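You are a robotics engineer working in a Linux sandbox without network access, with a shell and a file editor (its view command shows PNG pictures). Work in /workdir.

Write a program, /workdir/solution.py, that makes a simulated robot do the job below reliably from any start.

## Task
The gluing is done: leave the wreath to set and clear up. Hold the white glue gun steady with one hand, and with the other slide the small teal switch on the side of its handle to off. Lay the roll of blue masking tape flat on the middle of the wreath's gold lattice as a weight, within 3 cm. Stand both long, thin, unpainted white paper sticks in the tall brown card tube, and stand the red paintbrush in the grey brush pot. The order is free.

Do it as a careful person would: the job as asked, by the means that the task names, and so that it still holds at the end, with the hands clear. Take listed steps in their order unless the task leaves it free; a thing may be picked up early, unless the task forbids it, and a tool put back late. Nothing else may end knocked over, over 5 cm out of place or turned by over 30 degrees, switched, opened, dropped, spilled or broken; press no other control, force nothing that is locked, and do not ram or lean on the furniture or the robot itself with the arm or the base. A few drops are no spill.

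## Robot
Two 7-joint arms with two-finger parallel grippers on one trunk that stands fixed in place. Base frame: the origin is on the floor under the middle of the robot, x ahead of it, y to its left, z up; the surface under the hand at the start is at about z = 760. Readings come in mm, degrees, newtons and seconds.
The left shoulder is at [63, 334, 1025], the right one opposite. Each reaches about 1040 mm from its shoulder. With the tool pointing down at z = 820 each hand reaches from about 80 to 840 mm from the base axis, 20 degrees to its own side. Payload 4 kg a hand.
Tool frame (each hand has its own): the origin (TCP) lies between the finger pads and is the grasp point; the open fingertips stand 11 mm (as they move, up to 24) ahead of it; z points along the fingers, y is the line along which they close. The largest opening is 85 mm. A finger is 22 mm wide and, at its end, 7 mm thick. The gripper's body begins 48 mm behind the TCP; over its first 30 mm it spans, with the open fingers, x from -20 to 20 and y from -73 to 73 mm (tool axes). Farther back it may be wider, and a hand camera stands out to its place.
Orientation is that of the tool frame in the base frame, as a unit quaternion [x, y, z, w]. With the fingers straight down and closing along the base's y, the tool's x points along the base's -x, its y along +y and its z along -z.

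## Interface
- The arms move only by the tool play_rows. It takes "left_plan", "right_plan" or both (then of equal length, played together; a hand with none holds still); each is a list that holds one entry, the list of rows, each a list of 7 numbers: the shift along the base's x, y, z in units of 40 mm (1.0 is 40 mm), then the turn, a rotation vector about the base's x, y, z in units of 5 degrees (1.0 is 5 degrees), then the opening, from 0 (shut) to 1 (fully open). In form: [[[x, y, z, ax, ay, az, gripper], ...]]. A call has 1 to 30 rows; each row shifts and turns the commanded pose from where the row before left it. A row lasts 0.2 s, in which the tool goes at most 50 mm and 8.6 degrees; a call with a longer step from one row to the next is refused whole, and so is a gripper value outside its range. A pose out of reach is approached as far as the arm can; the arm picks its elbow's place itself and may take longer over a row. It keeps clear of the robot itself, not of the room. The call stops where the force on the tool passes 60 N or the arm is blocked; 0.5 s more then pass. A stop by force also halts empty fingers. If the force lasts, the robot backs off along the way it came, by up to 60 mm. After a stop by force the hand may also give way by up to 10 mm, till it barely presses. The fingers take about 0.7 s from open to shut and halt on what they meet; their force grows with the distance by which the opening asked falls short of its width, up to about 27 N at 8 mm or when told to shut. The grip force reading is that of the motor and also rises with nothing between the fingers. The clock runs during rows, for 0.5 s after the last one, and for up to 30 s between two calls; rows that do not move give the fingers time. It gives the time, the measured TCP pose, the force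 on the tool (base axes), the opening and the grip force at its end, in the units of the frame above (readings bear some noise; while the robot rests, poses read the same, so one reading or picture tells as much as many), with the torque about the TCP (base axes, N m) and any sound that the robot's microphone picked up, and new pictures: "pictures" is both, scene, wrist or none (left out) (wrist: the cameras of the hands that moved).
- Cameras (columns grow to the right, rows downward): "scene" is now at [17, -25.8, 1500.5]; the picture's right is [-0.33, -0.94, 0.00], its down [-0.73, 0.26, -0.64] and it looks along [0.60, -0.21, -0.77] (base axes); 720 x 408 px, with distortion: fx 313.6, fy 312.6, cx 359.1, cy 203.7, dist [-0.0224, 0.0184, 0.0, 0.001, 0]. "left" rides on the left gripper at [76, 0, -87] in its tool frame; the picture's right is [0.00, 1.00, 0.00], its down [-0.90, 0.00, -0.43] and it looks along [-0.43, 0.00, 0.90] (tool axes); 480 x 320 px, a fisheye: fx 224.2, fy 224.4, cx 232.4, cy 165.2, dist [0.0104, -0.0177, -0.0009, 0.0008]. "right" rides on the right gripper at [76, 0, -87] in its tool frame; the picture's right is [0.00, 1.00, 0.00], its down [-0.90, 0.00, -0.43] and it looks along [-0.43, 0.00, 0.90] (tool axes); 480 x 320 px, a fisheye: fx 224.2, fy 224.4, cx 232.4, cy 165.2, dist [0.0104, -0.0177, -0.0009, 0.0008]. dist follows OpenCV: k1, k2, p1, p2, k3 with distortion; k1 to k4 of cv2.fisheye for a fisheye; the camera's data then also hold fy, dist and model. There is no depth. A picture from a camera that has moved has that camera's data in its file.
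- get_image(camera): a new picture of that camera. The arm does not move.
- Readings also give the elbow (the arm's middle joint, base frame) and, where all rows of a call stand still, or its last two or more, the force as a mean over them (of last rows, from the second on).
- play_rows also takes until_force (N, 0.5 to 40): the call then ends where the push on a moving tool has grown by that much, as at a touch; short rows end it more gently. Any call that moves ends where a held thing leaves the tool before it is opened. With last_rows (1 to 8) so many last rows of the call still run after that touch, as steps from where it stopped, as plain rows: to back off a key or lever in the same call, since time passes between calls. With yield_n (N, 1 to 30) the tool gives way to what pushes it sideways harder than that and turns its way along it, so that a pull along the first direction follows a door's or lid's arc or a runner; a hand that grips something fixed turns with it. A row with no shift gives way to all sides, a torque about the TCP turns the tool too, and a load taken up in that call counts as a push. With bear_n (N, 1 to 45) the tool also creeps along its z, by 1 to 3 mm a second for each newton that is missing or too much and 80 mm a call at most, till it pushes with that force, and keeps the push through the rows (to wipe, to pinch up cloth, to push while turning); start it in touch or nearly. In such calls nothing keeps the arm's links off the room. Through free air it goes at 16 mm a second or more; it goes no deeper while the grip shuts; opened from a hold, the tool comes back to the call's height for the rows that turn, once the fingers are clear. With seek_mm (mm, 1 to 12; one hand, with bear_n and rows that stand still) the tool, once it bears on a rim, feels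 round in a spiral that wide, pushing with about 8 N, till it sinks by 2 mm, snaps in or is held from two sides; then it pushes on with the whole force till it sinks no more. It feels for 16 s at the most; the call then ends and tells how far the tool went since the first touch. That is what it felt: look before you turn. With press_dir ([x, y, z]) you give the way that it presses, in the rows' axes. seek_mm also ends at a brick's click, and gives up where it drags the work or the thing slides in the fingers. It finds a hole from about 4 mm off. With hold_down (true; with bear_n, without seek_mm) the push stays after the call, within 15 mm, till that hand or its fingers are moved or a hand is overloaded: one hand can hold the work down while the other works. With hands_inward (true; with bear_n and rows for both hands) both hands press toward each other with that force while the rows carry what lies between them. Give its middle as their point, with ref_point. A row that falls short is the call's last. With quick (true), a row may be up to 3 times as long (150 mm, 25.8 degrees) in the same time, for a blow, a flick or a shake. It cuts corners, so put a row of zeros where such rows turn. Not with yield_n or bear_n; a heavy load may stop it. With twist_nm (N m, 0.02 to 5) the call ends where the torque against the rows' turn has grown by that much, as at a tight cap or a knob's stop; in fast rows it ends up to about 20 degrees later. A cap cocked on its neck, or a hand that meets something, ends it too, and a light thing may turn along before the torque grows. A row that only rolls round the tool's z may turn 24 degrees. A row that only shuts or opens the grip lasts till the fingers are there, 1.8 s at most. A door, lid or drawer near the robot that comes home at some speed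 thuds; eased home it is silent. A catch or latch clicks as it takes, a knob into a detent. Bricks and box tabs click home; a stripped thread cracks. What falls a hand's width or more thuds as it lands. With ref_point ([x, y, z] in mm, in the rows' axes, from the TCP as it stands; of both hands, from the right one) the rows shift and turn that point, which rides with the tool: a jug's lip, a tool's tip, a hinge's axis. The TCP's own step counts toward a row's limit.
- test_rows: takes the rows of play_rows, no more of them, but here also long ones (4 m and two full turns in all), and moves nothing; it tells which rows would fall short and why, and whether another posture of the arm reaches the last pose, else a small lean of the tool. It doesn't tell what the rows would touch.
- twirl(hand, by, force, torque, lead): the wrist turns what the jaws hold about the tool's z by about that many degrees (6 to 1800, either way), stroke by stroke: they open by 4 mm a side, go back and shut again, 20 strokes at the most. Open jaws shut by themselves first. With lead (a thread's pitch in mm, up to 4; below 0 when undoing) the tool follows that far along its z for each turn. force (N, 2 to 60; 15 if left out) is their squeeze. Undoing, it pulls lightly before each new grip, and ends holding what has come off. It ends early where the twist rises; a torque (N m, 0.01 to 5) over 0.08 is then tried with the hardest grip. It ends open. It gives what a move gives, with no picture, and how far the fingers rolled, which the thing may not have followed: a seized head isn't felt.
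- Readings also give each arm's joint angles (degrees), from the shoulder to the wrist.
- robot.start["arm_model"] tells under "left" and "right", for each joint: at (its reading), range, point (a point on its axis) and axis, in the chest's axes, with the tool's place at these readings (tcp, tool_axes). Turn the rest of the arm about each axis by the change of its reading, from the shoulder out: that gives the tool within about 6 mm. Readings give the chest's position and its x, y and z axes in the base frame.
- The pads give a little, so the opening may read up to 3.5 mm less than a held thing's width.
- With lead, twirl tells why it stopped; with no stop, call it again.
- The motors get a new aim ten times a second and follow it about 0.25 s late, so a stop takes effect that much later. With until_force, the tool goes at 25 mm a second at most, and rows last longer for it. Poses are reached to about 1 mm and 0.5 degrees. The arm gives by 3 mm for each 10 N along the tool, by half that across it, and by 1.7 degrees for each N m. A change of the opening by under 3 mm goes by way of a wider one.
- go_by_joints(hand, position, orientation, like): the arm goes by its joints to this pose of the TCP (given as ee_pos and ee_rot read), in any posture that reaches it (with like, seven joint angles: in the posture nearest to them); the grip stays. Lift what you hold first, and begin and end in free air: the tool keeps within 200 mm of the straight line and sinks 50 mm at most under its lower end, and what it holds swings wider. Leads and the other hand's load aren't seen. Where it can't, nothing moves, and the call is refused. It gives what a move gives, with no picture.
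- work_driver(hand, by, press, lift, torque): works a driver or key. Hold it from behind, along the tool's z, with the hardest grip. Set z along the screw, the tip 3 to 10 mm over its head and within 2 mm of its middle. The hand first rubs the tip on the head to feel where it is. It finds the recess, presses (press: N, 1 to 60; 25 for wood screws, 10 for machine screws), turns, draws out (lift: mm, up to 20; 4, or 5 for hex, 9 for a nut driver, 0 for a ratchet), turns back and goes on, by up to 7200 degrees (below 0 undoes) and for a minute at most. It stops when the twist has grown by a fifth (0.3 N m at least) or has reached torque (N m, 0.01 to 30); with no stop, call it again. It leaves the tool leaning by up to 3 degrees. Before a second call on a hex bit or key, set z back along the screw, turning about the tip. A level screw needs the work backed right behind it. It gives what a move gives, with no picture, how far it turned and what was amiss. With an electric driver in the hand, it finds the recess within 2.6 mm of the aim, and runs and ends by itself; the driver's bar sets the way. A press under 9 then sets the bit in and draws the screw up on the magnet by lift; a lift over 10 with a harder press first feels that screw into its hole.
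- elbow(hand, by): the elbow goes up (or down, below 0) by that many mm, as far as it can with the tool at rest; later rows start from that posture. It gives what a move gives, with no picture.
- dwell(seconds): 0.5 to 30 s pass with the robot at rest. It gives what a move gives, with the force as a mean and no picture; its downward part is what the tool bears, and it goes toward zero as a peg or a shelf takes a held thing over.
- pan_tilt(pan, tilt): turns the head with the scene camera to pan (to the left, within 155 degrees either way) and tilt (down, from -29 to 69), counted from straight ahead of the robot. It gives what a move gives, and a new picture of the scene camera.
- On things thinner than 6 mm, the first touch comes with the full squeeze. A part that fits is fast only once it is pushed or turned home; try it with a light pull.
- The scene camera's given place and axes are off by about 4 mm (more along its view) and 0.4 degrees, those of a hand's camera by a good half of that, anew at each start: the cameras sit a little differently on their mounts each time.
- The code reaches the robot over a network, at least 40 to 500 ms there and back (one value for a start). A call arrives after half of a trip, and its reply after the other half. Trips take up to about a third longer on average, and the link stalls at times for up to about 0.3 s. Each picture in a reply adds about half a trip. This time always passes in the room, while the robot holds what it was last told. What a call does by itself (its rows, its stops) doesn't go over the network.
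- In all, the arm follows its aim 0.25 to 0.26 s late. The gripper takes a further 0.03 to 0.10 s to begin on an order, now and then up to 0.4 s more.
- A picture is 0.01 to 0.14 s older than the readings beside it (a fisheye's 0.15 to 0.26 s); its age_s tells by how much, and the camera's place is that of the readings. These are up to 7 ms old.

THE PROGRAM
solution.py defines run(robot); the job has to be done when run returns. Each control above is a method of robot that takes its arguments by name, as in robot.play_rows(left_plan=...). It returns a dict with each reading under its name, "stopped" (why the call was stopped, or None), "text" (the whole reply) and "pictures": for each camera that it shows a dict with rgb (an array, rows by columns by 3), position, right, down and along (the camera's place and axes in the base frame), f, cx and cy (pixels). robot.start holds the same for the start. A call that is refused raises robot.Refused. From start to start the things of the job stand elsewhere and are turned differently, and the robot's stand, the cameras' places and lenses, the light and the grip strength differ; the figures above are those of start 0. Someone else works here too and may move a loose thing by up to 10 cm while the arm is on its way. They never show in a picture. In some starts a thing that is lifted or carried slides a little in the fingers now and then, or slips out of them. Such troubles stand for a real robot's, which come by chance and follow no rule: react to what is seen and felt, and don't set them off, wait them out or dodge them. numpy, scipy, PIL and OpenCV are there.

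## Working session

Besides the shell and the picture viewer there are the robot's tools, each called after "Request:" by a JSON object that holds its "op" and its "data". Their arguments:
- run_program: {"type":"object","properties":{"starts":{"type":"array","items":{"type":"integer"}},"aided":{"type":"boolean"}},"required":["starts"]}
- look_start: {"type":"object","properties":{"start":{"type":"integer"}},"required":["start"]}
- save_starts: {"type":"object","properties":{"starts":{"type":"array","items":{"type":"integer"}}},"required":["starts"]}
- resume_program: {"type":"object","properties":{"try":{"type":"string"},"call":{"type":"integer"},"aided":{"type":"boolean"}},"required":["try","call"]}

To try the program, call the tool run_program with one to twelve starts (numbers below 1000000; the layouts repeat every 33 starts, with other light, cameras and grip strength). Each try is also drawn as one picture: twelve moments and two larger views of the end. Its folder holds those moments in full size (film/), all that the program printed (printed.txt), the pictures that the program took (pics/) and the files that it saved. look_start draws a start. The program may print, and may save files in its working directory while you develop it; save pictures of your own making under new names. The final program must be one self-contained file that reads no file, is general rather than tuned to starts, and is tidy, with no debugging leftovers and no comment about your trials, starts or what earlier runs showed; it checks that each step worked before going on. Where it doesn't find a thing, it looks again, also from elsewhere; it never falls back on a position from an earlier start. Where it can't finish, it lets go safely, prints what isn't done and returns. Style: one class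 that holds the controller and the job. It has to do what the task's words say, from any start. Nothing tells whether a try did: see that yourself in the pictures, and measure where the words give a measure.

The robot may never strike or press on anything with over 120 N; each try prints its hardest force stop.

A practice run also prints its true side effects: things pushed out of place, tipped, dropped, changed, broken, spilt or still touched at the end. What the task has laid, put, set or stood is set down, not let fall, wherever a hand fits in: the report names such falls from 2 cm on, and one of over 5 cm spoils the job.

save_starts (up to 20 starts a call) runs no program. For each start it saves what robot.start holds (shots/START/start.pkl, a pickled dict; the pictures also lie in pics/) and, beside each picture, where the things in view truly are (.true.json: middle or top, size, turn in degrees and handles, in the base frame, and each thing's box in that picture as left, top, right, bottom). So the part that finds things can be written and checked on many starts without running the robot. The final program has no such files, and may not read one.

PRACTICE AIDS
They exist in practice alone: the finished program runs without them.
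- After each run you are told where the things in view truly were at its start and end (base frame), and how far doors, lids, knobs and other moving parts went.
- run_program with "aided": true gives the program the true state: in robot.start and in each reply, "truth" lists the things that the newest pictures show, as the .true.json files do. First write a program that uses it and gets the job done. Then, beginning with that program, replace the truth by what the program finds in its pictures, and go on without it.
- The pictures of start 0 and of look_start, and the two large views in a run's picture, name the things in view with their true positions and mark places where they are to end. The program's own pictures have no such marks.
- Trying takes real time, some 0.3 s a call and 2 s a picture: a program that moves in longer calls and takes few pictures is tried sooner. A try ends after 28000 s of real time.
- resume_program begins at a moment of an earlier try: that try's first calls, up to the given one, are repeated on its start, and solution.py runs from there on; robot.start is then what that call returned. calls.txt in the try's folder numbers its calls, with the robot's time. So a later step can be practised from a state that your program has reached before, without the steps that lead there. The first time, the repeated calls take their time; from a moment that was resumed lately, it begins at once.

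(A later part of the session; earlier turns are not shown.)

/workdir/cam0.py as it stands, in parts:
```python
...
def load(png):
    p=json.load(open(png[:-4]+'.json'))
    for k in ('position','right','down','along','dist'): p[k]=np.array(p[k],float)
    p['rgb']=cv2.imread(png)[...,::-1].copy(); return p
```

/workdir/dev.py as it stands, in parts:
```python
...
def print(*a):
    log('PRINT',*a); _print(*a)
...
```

View /workdir/runs/025_start1024/film.png

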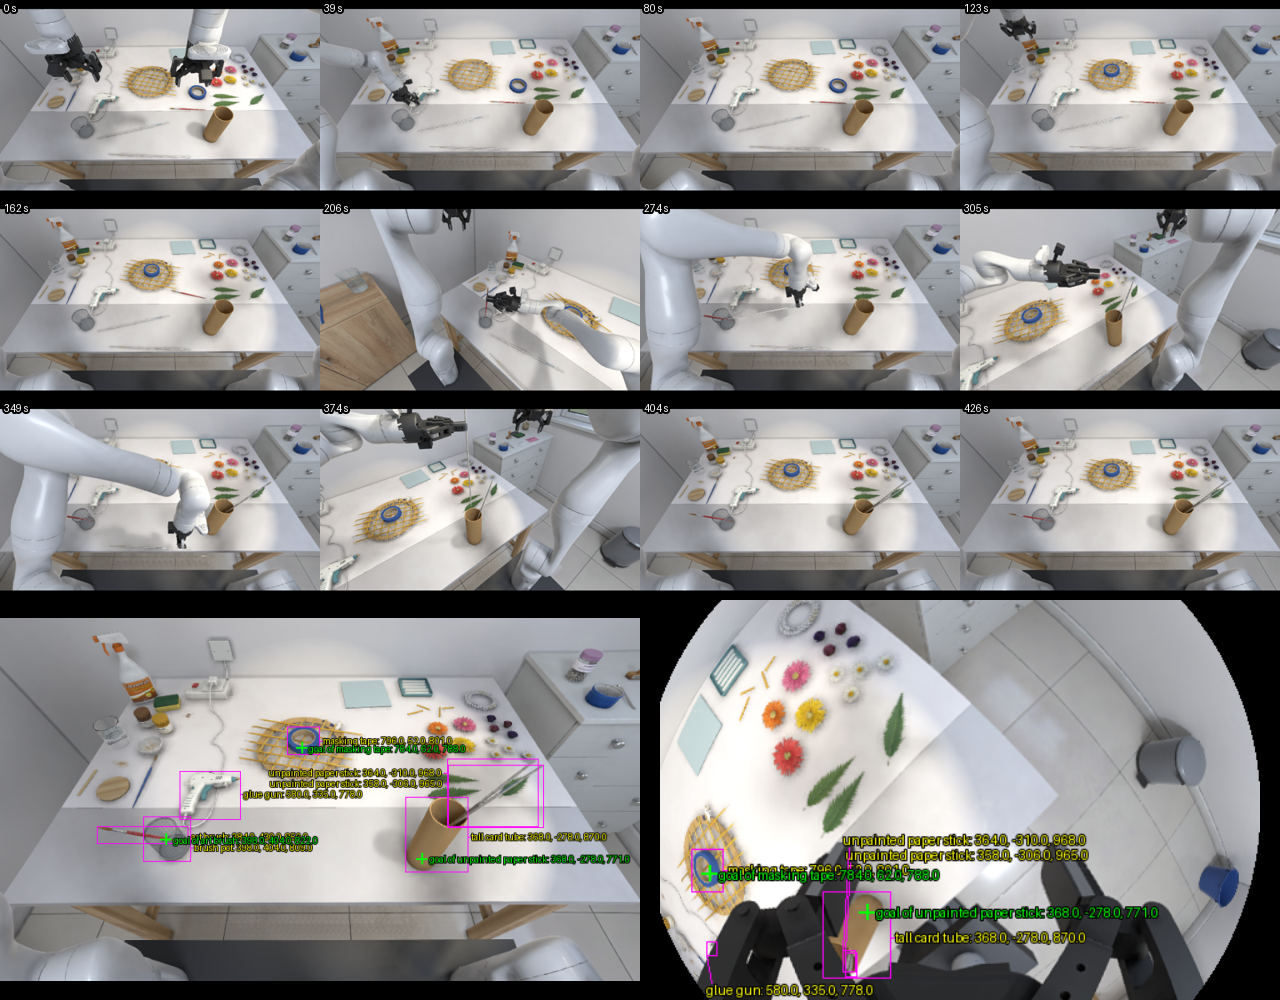

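```bash
cd /workdir && python3 - <<'E'
import cv2,numpy as np
rows=[]
for s,ns in ((1024,('032','046')),):
    ims=[cv2.imread(f'runs/025_start{s}/pics/{n}_right.png') for n in ns]
    rows.append(np.hstack([cv2.resize(im[40:240,130:350],None,fx=3,fy=3,interpolation=cv2.INTER_CUBIC) for im in ims]))
cv2.imwrite('v/sw1024.png',np.vstack(rows))
E
ls runs/025_start1018/pics | grep png | tr '\n' ' '; sed -n 78,135p runs/025_start1018/calls.txt | tr '\n' ';'
```

```text
000_left.png 000_right.png 000_scene.png 009_scene.png 010_scene.png 020_left.png 023_left.png 027_left.png 033_right.png 036_right.png 046_right.png 048_right.png 061_scene.png 062_scene.png 069_right.png 075_right.png 081_right.png 090_scene.png 091_scene.png 092_scene.png 093_scene.png 100_left.png 113_scene.png 114_scene.png 121_left.png 133_scene.png 134_scene.png 140_left.png 149_left.png 154_scene.png 155_scene.png 157_scene.png 158_scene.png 169_scene.png 170_scene.png 175_left.png 179_scene.png 180_scene.png 185_left.png 194_left.png 199_scene.png 200_scene.png 202_scene.png 203_scene.png 213_scene.png 214_scene.png 220_right.png 229_left.png 238_left.png 245_scene.png 246_scene.png 248_scene.png 249_scene.png 259_scene.png 260_scene.png 265_right.png 268_scene.png 269_scene.png 78 150.5 s go_by_joints;79 151.5 s dwell;80 151.6 s get_image;81 153.3 s play_rows;82 158.2 s play_rows;83 160.2 s play_rows;84 160.9 s play_rows;85 162.5 s play_rows;86 164.3 s play_rows;87 165.9 s play_rows;88 169.8 s go_by_joints;89 173.6 s go_by_joints;90 174.7 s pan_tilt;91 174.8 s get_image;92 180.3 s play_rows;93 182.9 s go_by_joints;94 185.7 s go_by_joints;95 188.2 s go_by_joints;96 189.3 s dwell;97 189.4 s get_image;98 191.4 s play_rows;99 196.2 s play_rows;100 198.2 s play_rows;101 199.0 s play_rows;102 200.6 s play_rows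;103 201.8 s play_rows;104 203.0 s play_rows;105 206.8 s go_by_joints;106 210.4 s go_by_joints;107 211.5 s pan_tilt;108 211.7 s get_image;109 217.5 s play_rows;110 220.4 s go_by_joints;111 223.3 s go_by_joints;112 224.3 s dwell;113 224.4 s get_image;114 226.5 s play_rows;115 231.3 s play_rows;116 233.3 s play_rows;117 234.1 s play_rows;118 235.7 s play_rows;119 237.5 s play_rows;120 238.6 s dwell;121 238.7 s get_image;122 241.5 s go_by_joints;123 243.2 s go_by_joints;124 245.2 s go_by_joints;125 246.0 s play_rows;126 247.7 s pan_tilt;127 247.8 s get_image;128 251.8 s play_rows;129 252.8 s pan_tilt;130 253.0 s get_image;131 254.4 s play_rows;132 256.6 s play_rows;133 259.5 s play_rows;134 260.9 s play_rows;135 262.5 s play_rows;
```

View /workdir/v/sw1024.png

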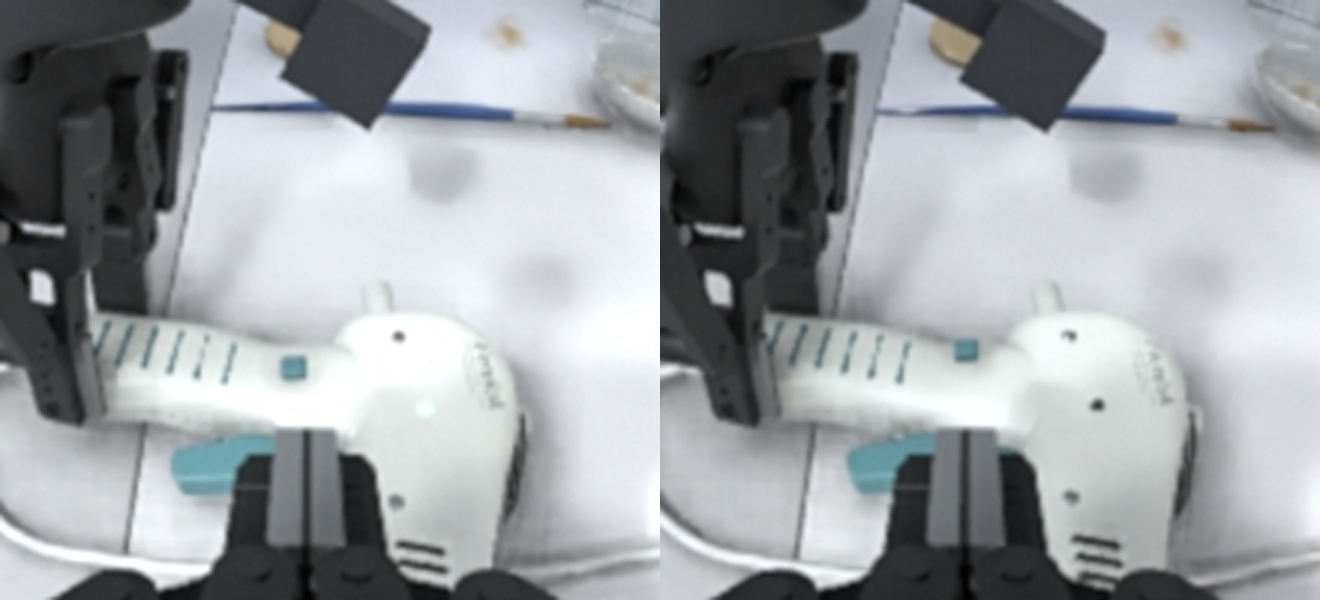

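```bash
cd /workdir && python3 - <<'E'
import cv2,numpy as np
d='runs/025_start1018/pics/'
top=np.hstack([cv2.resize(cv2.imread(d+n+'_scene.png')[120:340,150:480],(480,320),interpolation=cv2.INTER_CUBIC) for n in ('093','114','134')])
bot=np.hstack([cv2.imread(d+n+'_left.png') for n in ('100','121','140')])
d='runs/025_start1024/pics/'
row3=np.hstack([cv2.resize(cv2.imread(d+n+'_scene.png')[120:340,200:530],(480,320),interpolation=cv2.INTER_CUBIC) for n in ('091','108')]+[cv2.imread(d+'096_right.png')])
cv2.imwrite('v/slip1018.png',np.vstack([top,bot,row3]))
E
sed -n 66,92p runs/025_start1018/calls.txt | tr '\n' ';'
```

```text
66 121.7 s play_rows;67 123.3 s play_rows;68 124.9 s play_rows;69 127.8 s go_by_joints;70 130.5 s go_by_joints;71 131.6 s pan_tilt;72 131.8 s get_image;73 136.7 s pan_tilt;74 136.9 s get_image;75 142.5 s play_rows;76 145.2 s go_by_joints;77 147.8 s go_by_joints;78 150.5 s go_by_joints;79 151.5 s dwell;80 151.6 s get_image;81 153.3 s play_rows;82 158.2 s play_rows;83 160.2 s play_rows;84 160.9 s play_rows;85 162.5 s play_rows;86 164.3 s play_rows;87 165.9 s play_rows;88 169.8 s go_by_joints;89 173.6 s go_by_joints;90 174.7 s pan_tilt;91 174.8 s get_image;92 180.3 s play_rows;
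```

View /workdir/v/slip1018.png

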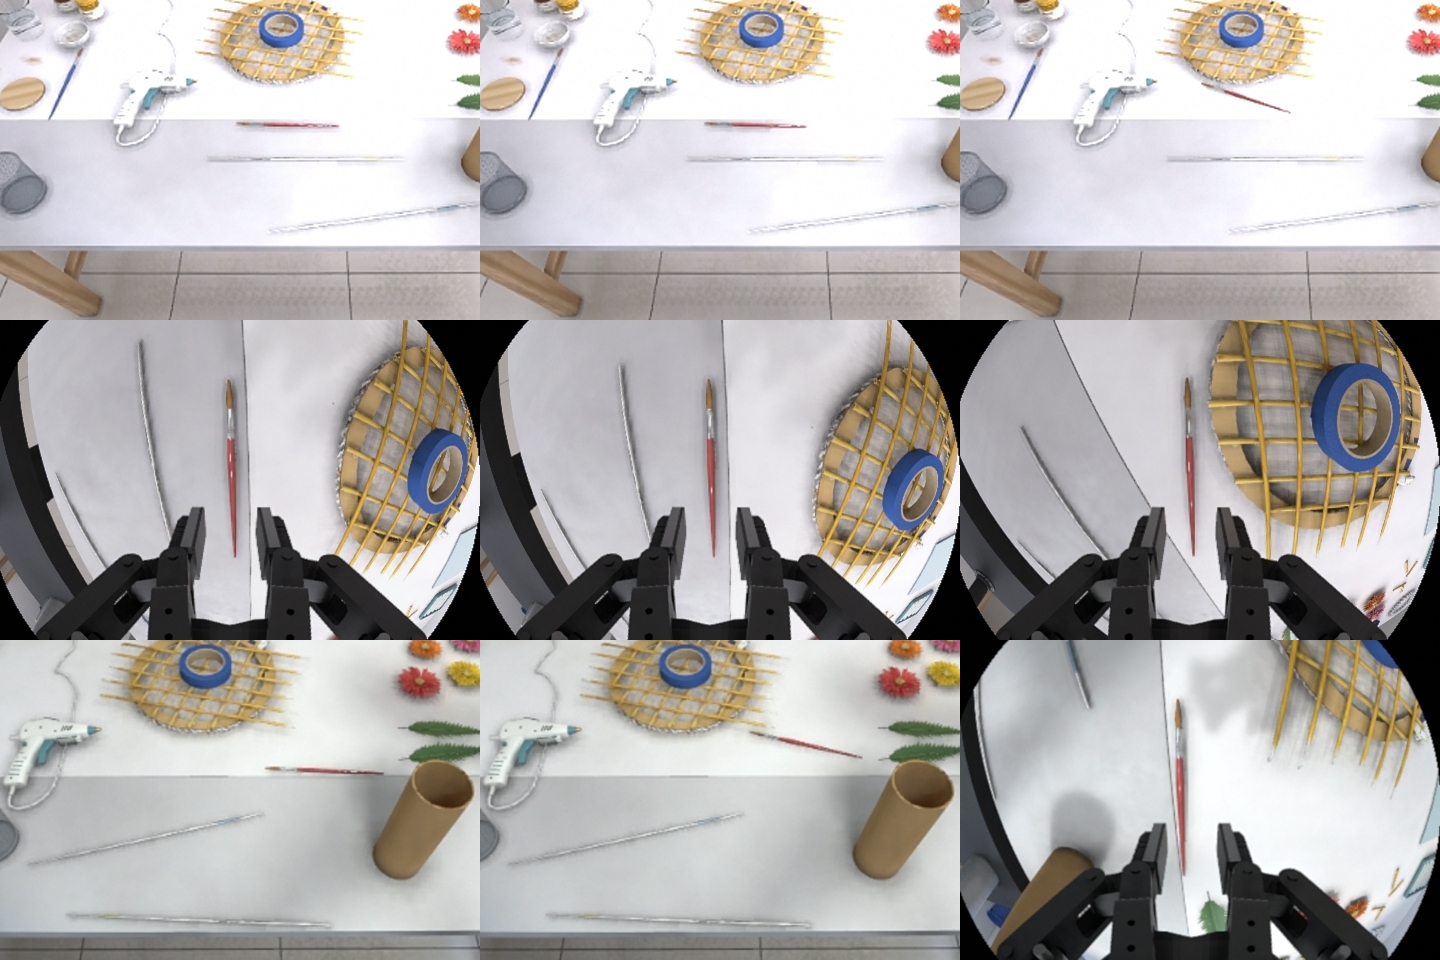

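Request:
{"op": "run_program", "data": {"starts": [1027,1028,1029,1030,1031,1032,1033,1034,1035,1036,1037,1038]}}

```text
start 1027: the program ran to its end; ended at 410 s after 206 calls; force stops 0; side effects: none; picture: runs/026_start1027/film.png
truly, at the start (base frame, mm): glue gun middle [578.0, 286.0, 779.0], turned -89.0 degrees; masking tape middle [766.0, -358.0, 772.0], turned 79.0 degrees; lattice top [784.0, 12.0, 788.0], turned -90.0 degrees; unpainted paper stick middle [291.0, -175.0, 763.0], turned 96.0 degrees; tall card tube middle [389.0, -520.0, 870.0], turned 62.0 degrees; unpainted paper stick middle [397.0, 86.0, 763.0], turned 87.0 degrees; art brush middle [537.0, -37.0, 765.0], turned 122.0 degrees; brush pot middle [307.0, 275.0, 809.0], turned 69.0 degrees
truly, at the end (base frame, mm): glue gun middle [580.0, 286.0, 778.0], turned -87.0 degrees; glue gun switch middle [592.0, 343.0, 792.0], slid to 0.0 (shut 0.0, open 7.0); masking tape middle [790.0, 18.0, 801.0], turned 111.0 degrees; lattice top [784.0, 12.0, 788.0], turned -90.0 degrees; unpainted paper stick middle [409.0, -497.0, 967.0], turned 41.0 degrees; tall card tube middle [389.0, -520.0, 870.0], turned 62.0 degrees; unpainted paper stick middle [405.0, -492.0, 969.0], turned -139.0 degrees; art brush middle [288.0, 298.0, 857.0], turned 128.0 degrees; brush pot middle [307.0, 275.0, 809.0], turned 69.0 degrees
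truly, parts that move: first fern leaf middle turns from -60 (shut) to 60 (open) degrees: 0 at the start, 0 to 0 on the way, 0 at the end; first fern leaf tip turns from -60 (shut) to 60 (open) degrees: -0 at the start, -0 to -0 on the way, -0 at the end; second fern leaf tip turns from -60 (shut) to 60 (open) degrees: -0 at the start, -0 to -0 on the way, -0 at the end; second fern leaf middle turns from -60 (shut) to 60 (open) degrees: -0 at the start, -0 to -0 on the way, -0 at the end; third fern leaf middle turns from -60 (shut) to 60 (open) degrees: 0 at the start, 0 to 0 on the way, 0 at the end; glue gun trigger turns from 0 (shut) to 20 (open) degrees: -0 at the start, -0 to -0 on the way, -0 at the end; wire stand turns from 0 (shut) to 115 (open) degrees: 0 at the start, 0 to 0 on the way, 0 at the end; fitted glue stick slides from 0 (shut) to 88 (open) mm: 22 at the start, 22 to 22 on the way, 22 at the end
All done.

start 1028: the program ran to its end; ended at 636 s after 319 calls; force stops 0; side effects: bare stick was dropped, not set down; picture: runs/026_start1028/film.png
truly, at the start (base frame, mm): glue gun middle [628.0, 286.0, 779.0], turned -89.0 degrees; masking tape middle [608.0, -291.0, 772.0], turned 83.0 degrees; lattice top [834.0, 12.0, 788.0], turned -90.0 degrees; unpainted paper stick middle [356.0, 1.0, 763.0], turned 94.0 degrees; tall card tube middle [411.0, -360.0, 870.0], turned -39.0 degrees; unpainted paper stick middle [480.0, -49.0, 763.0], turned -90.0 degrees; art brush middle [569.0, 16.0, 765.0], turned 124.0 degrees; brush pot middle [334.0, 392.0, 809.0], turned -154.0 degrees
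truly, at the end (base frame, mm): glue gun middle [630.0, 287.0, 778.0], turned -86.0 degrees; masking tape middle [839.0, 7.0, 801.0], turned 122.0 degrees; lattice top [834.0, 13.0, 788.0], turned -90.0 degrees; unpainted paper stick middle [428.0, -333.0, 970.0], turned -95.0 degrees; tall card tube middle [411.0, -360.0, 870.0], turned -39.0 degrees; unpainted paper stick middle [421.0, -331.0, 967.0], turned -107.0 degrees; art brush middle [309.0, 409.0, 857.0], turned 136.0 degrees; brush pot middle [334.0, 392.0, 809.0], turned -154.0 degrees
truly, parts that move: first fern leaf tip turns from -60 (shut) to 60 (open) degrees: -0 at the start, -0 to -0 on the way, -0 at the end; first fern leaf middle turns from -60 (shut) to 60 (open) degrees: 0 at the start, 0 to 0 on the way, 0 at the end; second fern leaf tip turns from -60 (shut) to 60 (open) degrees: -0 at the start, -0 to -0 on the way, -0 at the end; second fern leaf middle turns from -60 (shut) to 60 (open) degrees: -0 at the start, -0 to -0 on the way, -0 at the end; third fern leaf middle turns from -60 (shut) to 60 (open) degrees: 0 at the start, 0 to 0 on the way, 0 at the end; glue gun trigger turns from 0 (shut) to 20 (open) degrees: -0 at the start, -0 to -0 on the way, -0 at the end; glue gun switch slides from 0 (shut) to 7 (open) mm: 7 at the start, -0 to 7 on the way, -0 at the end; fitted glue stick slides from 0 (shut) to 88 (open) mm: 22 at the start, 22 to 22 on the way, 22 at the end
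weight_lattice: the left hand has lost what it held
stand_rods: the left arm was stopped: stopped (left hand): the held thing left the tool; the commanded pose is now the measured one
stand_rods: the left arm was stopped: stopped (left hand): the held thing left the tool; the commanded pose is now the measured one
stand_rods: the right arm was stopped: stopped (right hand): the held thing left the tool; the commanded pose is now the measured one
All done.

start 1029: the program ran to its end; ended at 496 s after 266 calls; force stops 0; side effects: none; picture: runs/026_start1029/film.png
truly, at the start (base frame, mm): glue gun middle [628.0, 236.0, 779.0], turned -89.0 degrees; masking tape middle [605.0, -338.0, 772.0], turned 68.0 degrees; lattice top [834.0, -38.0, 788.0], turned -90.0 degrees; unpainted paper stick middle [425.0, -111.0, 763.0], turned 96.0 degrees; tall card tube middle [448.0, -396.0, 870.0], turned -27.0 degrees; unpainted paper stick middle [484.0, 83.0, 763.0], turned -96.0 degrees; art brush middle [583.0, -110.0, 765.0], turned -80.0 degrees; brush pot middle [338.0, 40.0, 809.0], turned -105.0 degrees
truly, at the end (base frame, mm): glue gun middle [630.0, 230.0, 779.0], turned -85.0 degrees; masking tape middle [845.0, -44.0, 801.0], turned 143.0 degrees; lattice top [834.0, -38.0, 788.0], turned -90.0 degrees; unpainted paper stick middle [458.0, -427.0, 970.0], turned 85.0 degrees; tall card tube middle [448.0, -396.0, 870.0], turned -27.0 degrees; unpainted paper stick middle [452.0, -427.0, 967.0], turned -89.0 degrees; art brush middle [325.0, 32.0, 857.0], turned -121.0 degrees; brush pot middle [340.0, 57.0, 809.0], turned -95.0 degrees
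truly, parts that move: first fern leaf middle turns from -60 (shut) to 60 (open) degrees: 0 at the start, 0 to 0 on the way, 0 at the end; first fern leaf tip turns from -60 (shut) to 60 (open) degrees: -0 at the start, -0 to -0 on the way, -0 at the end; second fern leaf tip turns from -60 (shut) to 60 (open) degrees: -0 at the start, -0 to -0 on the way, -0 at the end; second fern leaf middle turns from -60 (shut) to 60 (open) degrees: -0 at the start, -0 to -0 on the way, -0 at the end; glue gun trigger turns from 0 (shut) to 20 (open) degrees: -0 at the start, -0 to -0 on the way, -0 at the end; wire stand turns from 0 (shut) to 115 (open) degrees: 0 at the start, 0 to 0 on the way, 0 at the end; fitted glue stick slides from 0 (shut) to 88 (open) mm: 22 at the start, 22 to 22 on the way, 22 at the end; glue gun switch slides from 0 (shut) to 7 (open) mm: 7 at the start, -0 to 7 on the way, -0 at the end
stand_rods: the right arm has no posture for its next step
All done.

start 1030: the program ran to its end; ended at 492 s after 227 calls; force stops 0; side effects: none; picture: runs/026_start1030/film.png
truly, at the start (base frame, mm): glue gun middle [628.0, 286.0, 779.0], turned -89.0 degrees; masking tape middle [667.0, -288.0, 772.0], turned -127.0 degrees; lattice top [834.0, 12.0, 788.0], turned -90.0 degrees; unpainted paper stick middle [338.0, -70.0, 763.0], turned 81.0 degrees; tall card tube middle [353.0, -457.0, 870.0], turned -135.0 degrees; unpainted paper stick middle [480.0, -50.0, 763.0], turned -90.0 degrees; art brush middle [585.0, 11.0, 765.0], turned -120.0 degrees; brush pot middle [408.0, 336.0, 809.0], turned -127.0 degrees
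truly, at the end (base frame, mm): glue gun middle [628.0, 285.0, 779.0], turned -88.0 degrees; masking tape middle [838.0, 5.0, 801.0], turned -68.0 degrees; lattice top [834.0, 12.0, 788.0], turned -90.0 degrees; unpainted paper stick middle [364.0, -427.0, 970.0], turned 50.0 degrees; tall card tube middle [353.0, -457.0, 870.0], turned -135.0 degrees; unpainted paper stick middle [370.0, -431.0, 968.0], turned -122.0 degrees; art brush middle [404.0, 306.0, 857.0], turned -92.0 degrees; brush pot middle [408.0, 336.0, 809.0], turned -127.0 degrees
truly, parts that move: first fern leaf tip turns from -60 (shut) to 60 (open) degrees: -0 at the start, -0 to -0 on the way, -0 at the end; first fern leaf middle turns from -60 (shut) to 60 (open) degrees: 0 at the start, 0 to 0 on the way, 0 at the end; second fern leaf tip turns from -60 (shut) to 60 (open) degrees: -0 at the start, -0 to -0 on the way, -0 at the end; second fern leaf middle turns from -60 (shut) to 60 (open) degrees: -0 at the start, -0 to -0 on the way, -0 at the end; glue gun trigger turns from 0 (shut) to 20 (open) degrees: -0 at the start, -0 to -0 on the way, -0 at the end; glue gun switch slides from 0 (shut) to 7 (open) mm: 7 at the start, -0 to 7 on the way, -0 at the end; fitted glue stick slides from 0 (shut) to 88 (open) mm: 22 at the start, 22 to 22 on the way, 22 at the end; wire stand turns from 0 (shut) to 115 (open) degrees: 0 at the start, 0 to 0 on the way, 0 at the end
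weight_lattice: the tape isn't where it was
All done.

start 1031: the program ran to its end; ended at 462 s after 213 calls; force stops 0; side effects: none; picture: runs/026_start1031/film.png
truly, at the start (base frame, mm): glue gun middle [628.0, 336.0, 779.0], turned -89.0 degrees; masking tape middle [893.0, -272.0, 772.0], turned 63.0 degrees; lattice top [834.0, 62.0, 788.0], turned -90.0 degrees; unpainted paper stick middle [345.0, -51.0, 763.0], turned -76.0 degrees; tall card tube middle [383.0, -452.0, 870.0], turned 119.0 degrees; unpainted paper stick middle [505.0, -33.0, 763.0], turned 96.0 degrees; art brush middle [581.0, 18.0, 765.0], turned 75.0 degrees; brush pot middle [439.0, 479.0, 809.0], turned 153.0 degrees
truly, at the end (base frame, mm): glue gun middle [630.0, 336.0, 778.0], turned -87.0 degrees; masking tape middle [842.0, 59.0, 801.0], turned 84.0 degrees; lattice top [834.0, 62.0, 788.0], turned -90.0 degrees; unpainted paper stick middle [407.0, -430.0, 970.0], turned 71.0 degrees; tall card tube middle [383.0, -452.0, 870.0], turned 119.0 degrees; unpainted paper stick middle [401.0, -429.0, 966.0], turned 61.0 degrees; art brush middle [435.0, 508.0, 857.0], turned 102.0 degrees; brush pot middle [439.0, 479.0, 809.0], turned 153.0 degrees
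truly, parts that move: first fern leaf middle turns from -60 (shut) to 60 (open) degrees: 0 at the start, 0 to 0 on the way, 0 at the end; first fern leaf tip turns from -60 (shut) to 60 (open) degrees: -0 at the start, -0 to -0 on the way, -0 at the end; third fern leaf middle turns from -60 (shut) to 60 (open) degrees: 0 at the start, 0 to 0 on the way, 0 at the end; second fern leaf tip turns from -60 (shut) to 60 (open) degrees: -0 at the start, -0 to -0 on the way, -0 at the end; glue gun trigger turns from 0 (shut) to 20 (open) degrees: -0 at the start, -0 to -0 on the way, -0 at the end; glue gun switch slides from 0 (shut) to 7 (open) mm: 7 at the start, -0 to 7 on the way, -0 at the end; fitted glue stick slides from 0 (shut) to 88 (open) mm: 22 at the start, 22 to 22 on the way, 22 at the end; wire stand turns from 0 (shut) to 115 (open) degrees: 0 at the start, 0 to 0 on the way, 0 at the end
All done.

start 1032: the program ran to its end; ended at 415 s after 202 calls; force stops 0; side effects: none; picture: runs/026_start1032/film.png
truly, at the start (base frame, mm): glue gun middle [578.0, 236.0, 779.0], turned -89.0 degrees; masking tape middle [691.0, -335.0, 772.0], turned 154.0 degrees; lattice top [784.0, -38.0, 788.0], turned -90.0 degrees; unpainted paper stick middle [314.0, -264.0, 763.0], turned -97.0 degrees; tall card tube middle [470.0, -509.0, 870.0], turned -102.0 degrees; unpainted paper stick middle [429.0, -84.0, 763.0], turned 98.0 degrees; art brush middle [512.0, -174.0, 765.0], turned -107.0 degrees; brush pot middle [377.0, 281.0, 809.0], turned -55.0 degrees
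truly, at the end (base frame, mm): glue gun middle [578.0, 234.0, 779.0], turned -88.0 degrees; masking tape middle [788.0, -44.0, 801.0], turned -157.0 degrees; lattice top [784.0, -38.0, 788.0], turned -90.0 degrees; unpainted paper stick middle [484.0, -481.0, 970.0], turned -142.0 degrees; tall card tube middle [470.0, -509.0, 870.0], turned -102.0 degrees; unpainted paper stick middle [489.0, -484.0, 968.0], turned 42.0 degrees; art brush middle [373.0, 252.0, 857.0], turned -104.0 degrees; brush pot middle [377.0, 281.0, 809.0], turned -55.0 degrees
truly, parts that move: glue gun trigger turns from 0 (shut) to 20 (open) degrees: -0 at the start, -0 to -0 on the way, -0 at the end; glue gun switch slides from 0 (shut) to 7 (open) mm: 7 at the start, -0 to 7 on the way, -0 at the end; fitted glue stick slides from 0 (shut) to 88 (open) mm: 22 at the start, 22 to 22 on the way, 22 at the end; wire stand turns from 0 (shut) to 115 (open) degrees: 0 at the start, 0 to 0 on the way, 0 at the end; wire hanging loop turns from 0 (shut) to 120 (open) degrees: -0 at the start, -0 to -0 on the way, -0 at the end; second fern leaf middle turns from -60 (shut) to 60 (open) degrees: -0 at the start, -0 to -0 on the way, -0 at the end; first fern leaf middle turns from -60 (shut) to 60 (open) degrees: 0 at the start, 0 to 0 on the way, 0 at the end; fourth tuft of red petals turns from -35 (shut) to 65 (open) degrees: 0 at the start, 0 to 0 on the way, 0 at the end
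All done.

start 1033: the program ran to its end; ended at 539 s after 254 calls; force stops 0; side effects: none; picture: runs/026_start1033/film.png
truly, at the start (base frame, mm): glue gun middle [578.0, 336.0, 779.0], turned -89.0 degrees; masking tape middle [681.0, -245.0, 772.0], turned -31.0 degrees; lattice top [784.0, 62.0, 788.0], turned -90.0 degrees; unpainted paper stick middle [390.0, 52.0, 763.0], turned -95.0 degrees; tall card tube middle [536.0, -180.0, 870.0], turned 73.0 degrees; unpainted paper stick middle [430.0, 0.0, 763.0], turned -90.0 degrees; art brush middle [534.0, -9.0, 765.0], turned 51.0 degrees; brush pot middle [353.0, 501.0, 809.0], turned -176.0 degrees
truly, at the end (base frame, mm): glue gun middle [579.0, 332.0, 779.0], turned -87.0 degrees; masking tape middle [787.0, 56.0, 801.0], turned -46.0 degrees; lattice top [784.0, 62.0, 788.0], turned -90.0 degrees; unpainted paper stick middle [543.0, -151.0, 965.0], turned -102.0 degrees; tall card tube middle [536.0, -180.0, 870.0], turned 73.0 degrees; unpainted paper stick middle [549.0, -151.0, 970.0], turned -97.0 degrees; art brush middle [341.0, 527.0, 857.0], turned 106.0 degrees; brush pot middle [353.0, 500.0, 809.0], turned -176.0 degrees
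truly, parts that move: first fern leaf middle turns from -60 (shut) to 60 (open) degrees: 0 at the start, 0 to 0 on the way, 0 at the end; second fern leaf middle turns from -60 (shut) to 60 (open) degrees: -0 at the start, -0 to -0 on the way, -0 at the end; first fern leaf tip turns from -60 (shut) to 60 (open) degrees: -0 at the start, -0 to -0 on the way, -0 at the end; third fern leaf middle turns from -60 (shut) to 60 (open) degrees: 0 at the start, 0 to 0 on the way, 0 at the end; second fern leaf tip turns from -60 (shut) to 60 (open) degrees: -0 at the start, -0 to -0 on the way, -0 at the end; third fern leaf tip turns from -60 (shut) to 60 (open) degrees: -0 at the start, -0 to -0 on the way, -0 at the end; glue gun trigger turns from 0 (shut) to 20 (open) degrees: -0 at the start, -0 to -0 on the way, -0 at the end; fitted glue stick slides from 0 (shut) to 88 (open) mm: 22 at the start, 22 to 22 on the way, 22 at the end
weight_lattice: the tape isn't where it was
All done.

start 1034: the program ran to its end; ended at 485 s after 239 calls; force stops 0; side effects: none; picture: runs/026_start1034/film.png
truly, at the start (base frame, mm): glue gun middle [578.0, 236.0, 779.0], turned -89.0 degrees; masking tape middle [771.0, -406.0, 772.0], turned 111.0 degrees; lattice top [784.0, -38.0, 788.0], turned -90.0 degrees; unpainted paper stick middle [300.0, -194.0, 763.0], turned -104.0 degrees; tall card tube middle [391.0, -517.0, 870.0], turned -133.0 degrees; unpainted paper stick middle [430.0, -100.0, 763.0], turned -90.0 degrees; art brush middle [546.0, 24.0, 765.0], turned 110.0 degrees; brush pot middle [406.0, 185.0, 809.0], turned -130.0 degrees
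truly, at the end (base frame, mm): glue gun middle [579.0, 233.0, 779.0], turned -88.0 degrees; masking tape middle [791.0, -38.0, 801.0], turned 159.0 degrees; lattice top [784.0, -38.0, 788.0], turned -90.0 degrees; unpainted paper stick middle [411.0, -498.0, 962.0], turned -134.0 degrees; tall card tube middle [391.0, -517.0, 870.0], turned -133.0 degrees; unpainted paper stick middle [421.0, -505.0, 970.0], turned -130.0 degrees; art brush middle [382.0, 202.0, 857.0], turned 141.0 degrees; brush pot middle [406.0, 185.0, 809.0], turned -129.0 degrees
truly, parts that move: first fern leaf middle turns from -60 (shut) to 60 (open) degrees: 0 at the start, 0 to 0 on the way, 0 at the end; first fern leaf tip turns from -60 (shut) to 60 (open) degrees: -0 at the start, -0 to -0 on the way, -0 at the end; second fern leaf tip turns from -60 (shut) to 60 (open) degrees: -0 at the start, -0 to -0 on the way, -0 at the end; second fern leaf middle turns from -60 (shut) to 60 (open) degrees: -0 at the start, -0 to -0 on the way, -0 at the end; third fern leaf middle turns from -60 (shut) to 60 (open) degrees: 0 at the start, 0 to 0 on the way, 0 at the end; glue gun trigger turns from 0 (shut) to 20 (open) degrees: -0 at the start, -0 to -0 on the way, -0 at the end; glue gun switch slides from 0 (shut) to 7 (open) mm: 7 at the start, -0 to 7 on the way, -0 at the end; wire stand turns from 0 (shut) to 115 (open) degrees: 0 at the start, 0 to 0 on the way, 0 at the end
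stand_rods: the fingers missed the brush
All done.

start 1035: the program ran to its end; ended at 391 s after 205 calls; force stops 0; side effects: none; picture: runs/026_start1035/film.png
truly, at the start (base frame, mm): glue gun middle [628.0, 286.0, 779.0], turned -89.0 degrees; masking tape middle [762.0, -281.0, 772.0], turned -175.0 degrees; lattice top [834.0, 12.0, 788.0], turned -90.0 degrees; unpainted paper stick middle [399.0, -244.0, 763.0], turned 86.0 degrees; tall card tube middle [514.0, -501.0, 870.0], turned -36.0 degrees; unpainted paper stick middle [558.0, -96.0, 763.0], turned -113.0 degrees; art brush middle [451.0, -96.0, 765.0], turned 92.0 degrees; brush pot middle [343.0, 309.0, 809.0], turned -70.0 degrees
truly, at the end (base frame, mm): glue gun middle [630.0, 285.0, 779.0], turned -86.0 degrees; masking tape middle [836.0, 11.0, 801.0], turned -112.0 degrees; lattice top [834.0, 12.0, 788.0], turned -90.0 degrees; unpainted paper stick middle [533.0, -476.0, 969.0], turned 48.0 degrees; tall card tube middle [514.0, -501.0, 870.0], turned -36.0 degrees; unpainted paper stick middle [528.0, -472.0, 970.0], turned -136.0 degrees; art brush middle [320.0, 327.0, 857.0], turned 140.0 degrees; brush pot middle [343.0, 309.0, 809.0], turned -70.0 degrees
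truly, parts that move: first fern leaf tip turns from -60 (shut) to 60 (open) degrees: -0 at the start, -0 to -0 on the way, -0 at the end; first fern leaf middle turns from -60 (shut) to 60 (open) degrees: 0 at the start, 0 to 0 on the way, 0 at the end; second fern leaf tip turns from -60 (shut) to 60 (open) degrees: -0 at the start, -0 to -0 on the way, -0 at the end; second fern leaf middle turns from -60 (shut) to 60 (open) degrees: -0 at the start, -0 to -0 on the way, -0 at the end; fitted glue stick slides from 0 (shut) to 88 (open) mm: 22 at the start, 22 to 22 on the way, 22 at the end; glue gun trigger turns from 0 (shut) to 20 (open) degrees: -0 at the start, -0 to -0 on the way, -0 at the end; glue gun switch slides from 0 (shut) to 7 (open) mm: 7 at the start, -0 to 7 on the way, -0 at the end; wire stand turns from 0 (shut) to 115 (open) degrees: 0 at the start, 0 to 0 on the way, 0 at the end
All done.

start 1036: the program ran to its end; ended at 403 s after 201 calls; force stops 0; side effects: none; picture: runs/026_start1036/film.png
truly, at the start (base frame, mm): glue gun middle [628.0, 336.0, 779.0], turned -89.0 degrees; masking tape middle [730.0, -247.0, 772.0], turned 107.0 degrees; lattice top [834.0, 62.0, 788.0], turned -90.0 degrees; unpainted paper stick middle [392.0, 103.0, 763.0], turned 80.0 degrees; tall card tube middle [344.0, -358.0, 870.0], turned -30.0 degrees; unpainted paper stick middle [480.0, 0.0, 763.0], turned -90.0 degrees; art brush middle [576.0, 50.0, 765.0], turned 126.0 degrees; brush pot middle [426.0, 548.0, 809.0], turned 43.0 degrees
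truly, at the end (base frame, mm): glue gun middle [628.0, 335.0, 778.0], turned -88.0 degrees; masking tape middle [839.0, 57.0, 801.0], turned 150.0 degrees; lattice top [834.0, 62.0, 788.0], turned -90.0 degrees; unpainted paper stick middle [329.0, -386.0, 969.0], turned 85.0 degrees; tall card tube middle [344.0, -358.0, 870.0], turned -30.0 degrees; unpainted paper stick middle [335.0, -387.0, 965.0], turned -105.0 degrees; art brush middle [409.0, 572.0, 857.0], turned 120.0 degrees; brush pot middle [426.0, 548.0, 809.0], turned 43.0 degrees
truly, parts that move: first fern leaf tip turns from -60 (shut) to 60 (open) degrees: -0 at the start, -0 to -0 on the way, -0 at the end; first fern leaf middle turns from -60 (shut) to 60 (open) degrees: 0 at the start, 0 to 0 on the way, 0 at the end; third fern leaf middle turns from -60 (shut) to 60 (open) degrees: 0 at the start, 0 to 0 on the way, 0 at the end; second fern leaf tip turns from -60 (shut) to 60 (open) degrees: -0 at the start, -0 to -0 on the way, -0 at the end; glue gun trigger turns from 0 (shut) to 20 (open) degrees: -0 at the start, -0 to -0 on the way, -0 at the end; glue gun switch slides from 0 (shut) to 7 (open) mm: 7 at the start, -0 to 7 on the way, -0 at the end; fitted glue stick slides from 0 (shut) to 88 (open) mm: 22 at the start, 22 to 22 on the way, 22 at the end; wire stand turns from 0 (shut) to 115 (open) degrees: 0 at the start, 0 to 0 on the way, 0 at the end
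All done.

start 1037: the program ran to its end; ended at 479 s after 221 calls; force stops 0; side effects: none; picture: runs/026_start1037/film.png
truly, at the start (base frame, mm): glue gun middle [628.0, 236.0, 779.0], turned -89.0 degrees; masking tape middle [616.0, -330.0, 772.0], turned -127.0 degrees; lattice top [834.0, -38.0, 788.0], turned -90.0 degrees; unpainted paper stick middle [450.0, -91.0, 763.0], turned -92.0 degrees; tall card tube middle [393.0, -523.0, 870.0], turned 19.0 degrees; unpainted paper stick middle [351.0, -145.0, 763.0], turned 81.0 degrees; art brush middle [571.0, -9.0, 765.0], turned -111.0 degrees; brush pot middle [440.0, 263.0, 809.0], turned 130.0 degrees
truly, at the end (base frame, mm): glue gun middle [630.0, 237.0, 778.0], turned -87.0 degrees; masking tape middle [842.0, -43.0, 801.0], turned -101.0 degrees; lattice top [834.0, -38.0, 788.0], turned -90.0 degrees; unpainted paper stick middle [405.0, -493.0, 971.0], turned 52.0 degrees; tall card tube middle [393.0, -523.0, 870.0], turned 19.0 degrees; unpainted paper stick middle [413.0, -499.0, 969.0], turned 47.0 degrees; art brush middle [444.0, 233.0, 857.0], turned -88.0 degrees; brush pot middle [440.0, 263.0, 809.0], turned 130.0 degrees
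truly, parts that move: first fern leaf middle turns from -60 (shut) to 60 (open) degrees: 0 at the start, 0 to 0 on the way, 0 at the end; first fern leaf tip turns from -60 (shut) to 60 (open) degrees: -0 at the start, -0 to -0 on the way, -0 at the end; second fern leaf tip turns from -60 (shut) to 60 (open) degrees: -0 at the start, -0 to -0 on the way, -0 at the end; second fern leaf middle turns from -60 (shut) to 60 (open) degrees: -0 at the start, -0 to -0 on the way, -0 at the end; glue gun trigger turns from 0 (shut) to 20 (open) degrees: -0 at the start, -0 to -0 on the way, -0 at the end; glue gun switch slides from 0 (shut) to 7 (open) mm: 7 at the start, -0 to 7 on the way, -0 at the end; fitted glue stick slides from 0 (shut) to 88 (open) mm: 22 at the start, 22 to 22 on the way, 22 at the end; wire stand turns from 0 (shut) to 115 (open) degrees: 0 at the start, 0 to 0 on the way, 0 at the end
stand_rods: the fingers missed the brush
All done.

start 1038: the program ran to its end; ended at 414 s after 204 calls; force stops 0; side effects: none; picture: runs/026_start1038/film.png
truly, at the start (base frame, mm): glue gun middle [678.0, 236.0, 779.0], turned -89.0 degrees; masking tape middle [751.0, -360.0, 772.0], turned 179.0 degrees; lattice top [884.0, -38.0, 788.0], turned -90.0 degrees; unpainted paper stick middle [408.0, -223.0, 763.0], turned -95.0 degrees; tall card tube middle [456.0, -549.0, 870.0], turned 91.0 degrees; unpainted paper stick middle [545.0, 53.0, 763.0], turned -85.0 degrees; art brush middle [636.0, -81.0, 765.0], turned 66.0 degrees; brush pot middle [506.0, 454.0, 809.0], turned -3.0 degrees
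truly, at the end (base frame, mm): glue gun middle [679.0, 233.0, 779.0], turned -87.0 degrees; masking tape middle [893.0, -43.0, 801.0], turned -106.0 degrees; lattice top [884.0, -38.0, 788.0], turned -90.0 degrees; unpainted paper stick middle [470.0, -520.0, 970.0], turned -132.0 degrees; tall card tube middle [456.0, -549.0, 870.0], turned 91.0 degrees; unpainted paper stick middle [481.0, -531.0, 968.0], turned 21.0 degrees; art brush middle [509.0, 483.0, 857.0], turned 87.0 degrees; brush pot middle [506.0, 454.0, 809.0], turned -3.0 degrees
truly, parts that move: first fern leaf middle turns from -60 (shut) to 60 (open) degrees: 0 at the start, 0 to 0 on the way, 0 at the end; first fern leaf tip turns from -60 (shut) to 60 (open) degrees: -0 at the start, -0 to -0 on the way, -0 at the end; glue gun trigger turns from 0 (shut) to 20 (open) degrees: -0 at the start, -0 to -0 on the way, -0 at the end; glue gun switch slides from 0 (shut) to 7 (open) mm: 7 at the start, -0 to 7 on the way, -0 at the end; fitted glue stick slides from 0 (shut) to 88 (open) mm: 22 at the start, 22 to 22 on the way, 22 at the end; wire stand turns from 0 (shut) to 115 (open) degrees: 0 at the start, 0 to 0 on the way, 0 at the end; wire hanging loop turns from 0 (shut) to 120 (open) degrees: -0 at the start, -0 to -0 on the way, -0 at the end; second fern leaf middle turns from -60 (shut) to 60 (open) degrees: -0 at the start, -0 to -0 on the way, -0 at the end
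All done.
```

View /workdir/runs/026_start1028/film.png

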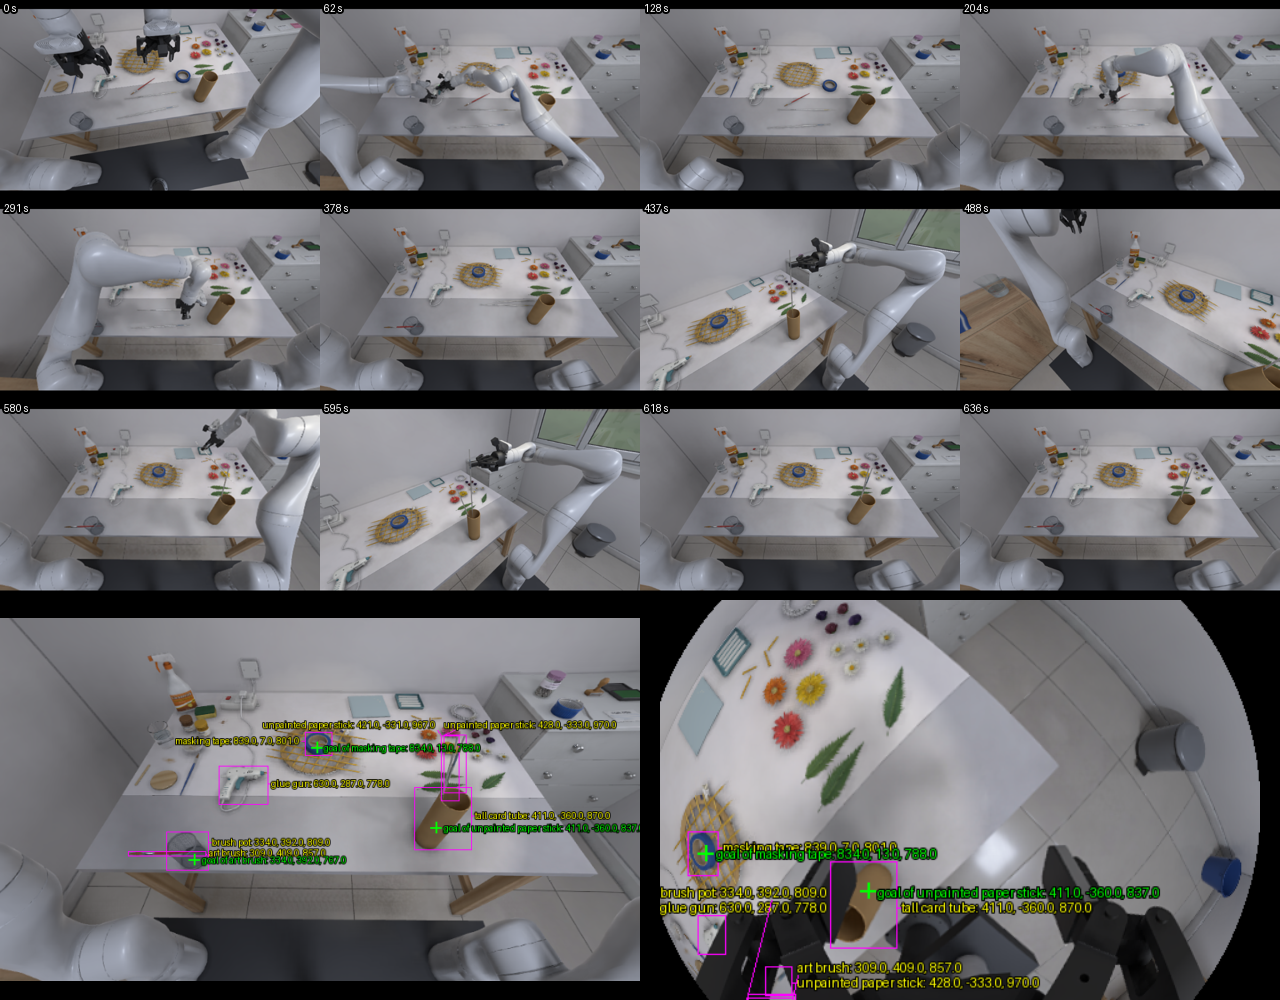

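```bash
cd /workdir; python3 - <<'E'
import json,glob,re
for s in (1028,):
    d=f'runs/026_start{s}/'
    L=[l.split() for l in open(d+'calls.txt')]
    ab={'go_by_joints':'J','play_rows':'p','dwell':'d','get_image':'I','pan_tilt':'H'}
    print(' '.join((f'[{l[0]}@{l[1]}]' if l[3]=='get_image' else ab[l[3]]) for l in L[70:]))
    for f in sorted(glob.glob(d+'pics/*_left.json')+glob.glob(d+'pics/*_right.json'))[10:]:
        j=json.load(open(f)); print(f.split('/')[-1][:-5],[round(x) for x in j['position']],end='; ')
E
```

```text
p J J J d [76@144.6] p p p d [81@153.2] p p J d [86@161.0] p p p p J J H [94@175.7] H [96@181.1] p J J d [101@194.3] p p p p p p d [109@208.7] p d [112@210.8] J J J p H [118@221.5] p H [121@226.7] p p p p p p J J J H [132@249.8] p J J d [137@265.7] J J H [141@275.0] p J J d [146@288.9] p p p p p p p p p d [157@306.5] J J p J J H [164@320.5] p J J J J d [171@338.2] J J p J J d [178@351.1] p p p p p p d [186@365.6] J p J J H [192@377.7] p J J d [197@389.5] J J p J J J d [205@406.2] p p p p p p d [213@421.0] J J J J p H [220@431.8] p H [223@437.0] p p p p p p J J J H [234@461.0] p J J d [239@474.2] J J H [243@482.9] H [245@487.7] p J J d [250@497.3] J J J p J J d [258@513.8] p p p p p p d [266@527.8] p d [269@530.2] J J J p J H [276@549.6] p J J J d [282@563.1] p p p p p p d [290@577.3] J J J J p H [297@590.0] p H [300@595.3] p p p p p p J J H [310@617.6] p J J d [315@630.7] J J H [319@636.3]
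078_left [650, -269, 906]; 097_left [739, -204, 1001]; 103_left [738, -208, 904]; 109_left [858, 55, 1028]; 126_right [516, 107, 991]; 135_right [506, 106, 988]; 138_right [520, 114, 1007]; 166_left [340, 393, 1160]; 175_left [379, -212, 991]; 187_left [449, -211, 987]; 203_right [414, -356, 1344]; 210_left [476, -257, 992]; 219_left [477, -260, 987]; 230_right [413, -358, 1343]; 239_right [531, 2, 992]; 248_right [529, 11, 985]; 274_right [413, -359, 1344]; 285_right [454, -300, 1220]; 294_right [575, -514, 992]; 302_right [576, -521, 987]; 305_right [562, -522, 1008]; 319_right [676, -127, 991]; 327_right [667, -125, 987]; 353_right [413, -358, 1343]; 
```

```bash
cd /workdir && cat > solution.py <<'E'
def run(robot):
    print({k: v for k, v in robot.start.items() if k in ('time', 'stopped', 'left_ee_pos', 'right_ee_pos', 'left_gripper_width', 'right_gripper_width')})
    robot.dwell(seconds=2)
E
```

```text
(no output)
```

Request:
{"op": "resume_program", "data": {"try": "026_start1028", "call": 233}}

```text
start 1028: the program ran to its end; ended at 464 s after 1 calls; force stops 0; side effects: bare stick was dropped, not set down; picture: runs/027_start1028/film.png
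truly, at the start (base frame, mm): glue gun middle [628.0, 286.0, 779.0], turned -89.0 degrees; masking tape middle [608.0, -291.0, 772.0], turned 83.0 degrees; lattice top [834.0, 12.0, 788.0], turned -90.0 degrees; unpainted paper stick middle [356.0, 1.0, 763.0], turned 94.0 degrees; tall card tube middle [411.0, -360.0, 870.0], turned -39.0 degrees; unpainted paper stick middle [480.0, -49.0, 763.0], turned -90.0 degrees; art brush middle [569.0, 16.0, 765.0], turned 124.0 degrees; brush pot middle [334.0, 392.0, 809.0], turned -154.0 degrees
truly, at the end (base frame, mm): glue gun middle [630.0, 287.0, 778.0], turned -86.0 degrees; masking tape middle [839.0, 7.0, 801.0], turned 122.0 degrees; lattice top [834.0, 13.0, 788.0], turned -90.0 degrees; unpainted paper stick middle [563.0, -305.0, 763.0], turned 92.0 degrees; tall card tube middle [411.0, -360.0, 870.0], turned -39.0 degrees; unpainted paper stick middle [422.0, -331.0, 967.0], turned -108.0 degrees; art brush middle [309.0, 409.0, 857.0], turned 136.0 degrees; brush pot middle [334.0, 392.0, 809.0], turned -154.0 degrees
truly, parts that move: first fern leaf tip turns from -60 (shut) to 60 (open) degrees: -0 at the start, -0 to -0 on the way, -0 at the end; first fern leaf middle turns from -60 (shut) to 60 (open) degrees: 0 at the start, 0 to 0 on the way, 0 at the end; second fern leaf tip turns from -60 (shut) to 60 (open) degrees: -0 at the start, -0 to -0 on the way, -0 at the end; second fern leaf middle turns from -60 (shut) to 60 (open) degrees: -0 at the start, -0 to -0 on the way, -0 at the end; third fern leaf middle turns from -60 (shut) to 60 (open) degrees: 0 at the start, 0 to 0 on the way, 0 at the end; glue gun trigger turns from 0 (shut) to 20 (open) degrees: -0 at the start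, -0 to -0 on the way, -0 at the end; fourth tuft of red petals turns from -35 (shut) to 65 (open) degrees: 0 at the start, 0 to 0 on the way, 0 at the end; third tuft of red petals turns from -35 (shut) to 65 (open) degrees: 0 at the start, 0 to 0 on the way, 0 at the end
{'stopped': None, 'time': 460.9, 'left_ee_pos': [420.7, 620.2, 1270.1], 'left_gripper_width': 21.7, 'right_ee_pos': [420.6, -619.5, 1269.9], 'right_gripper_width': 24.1}
```

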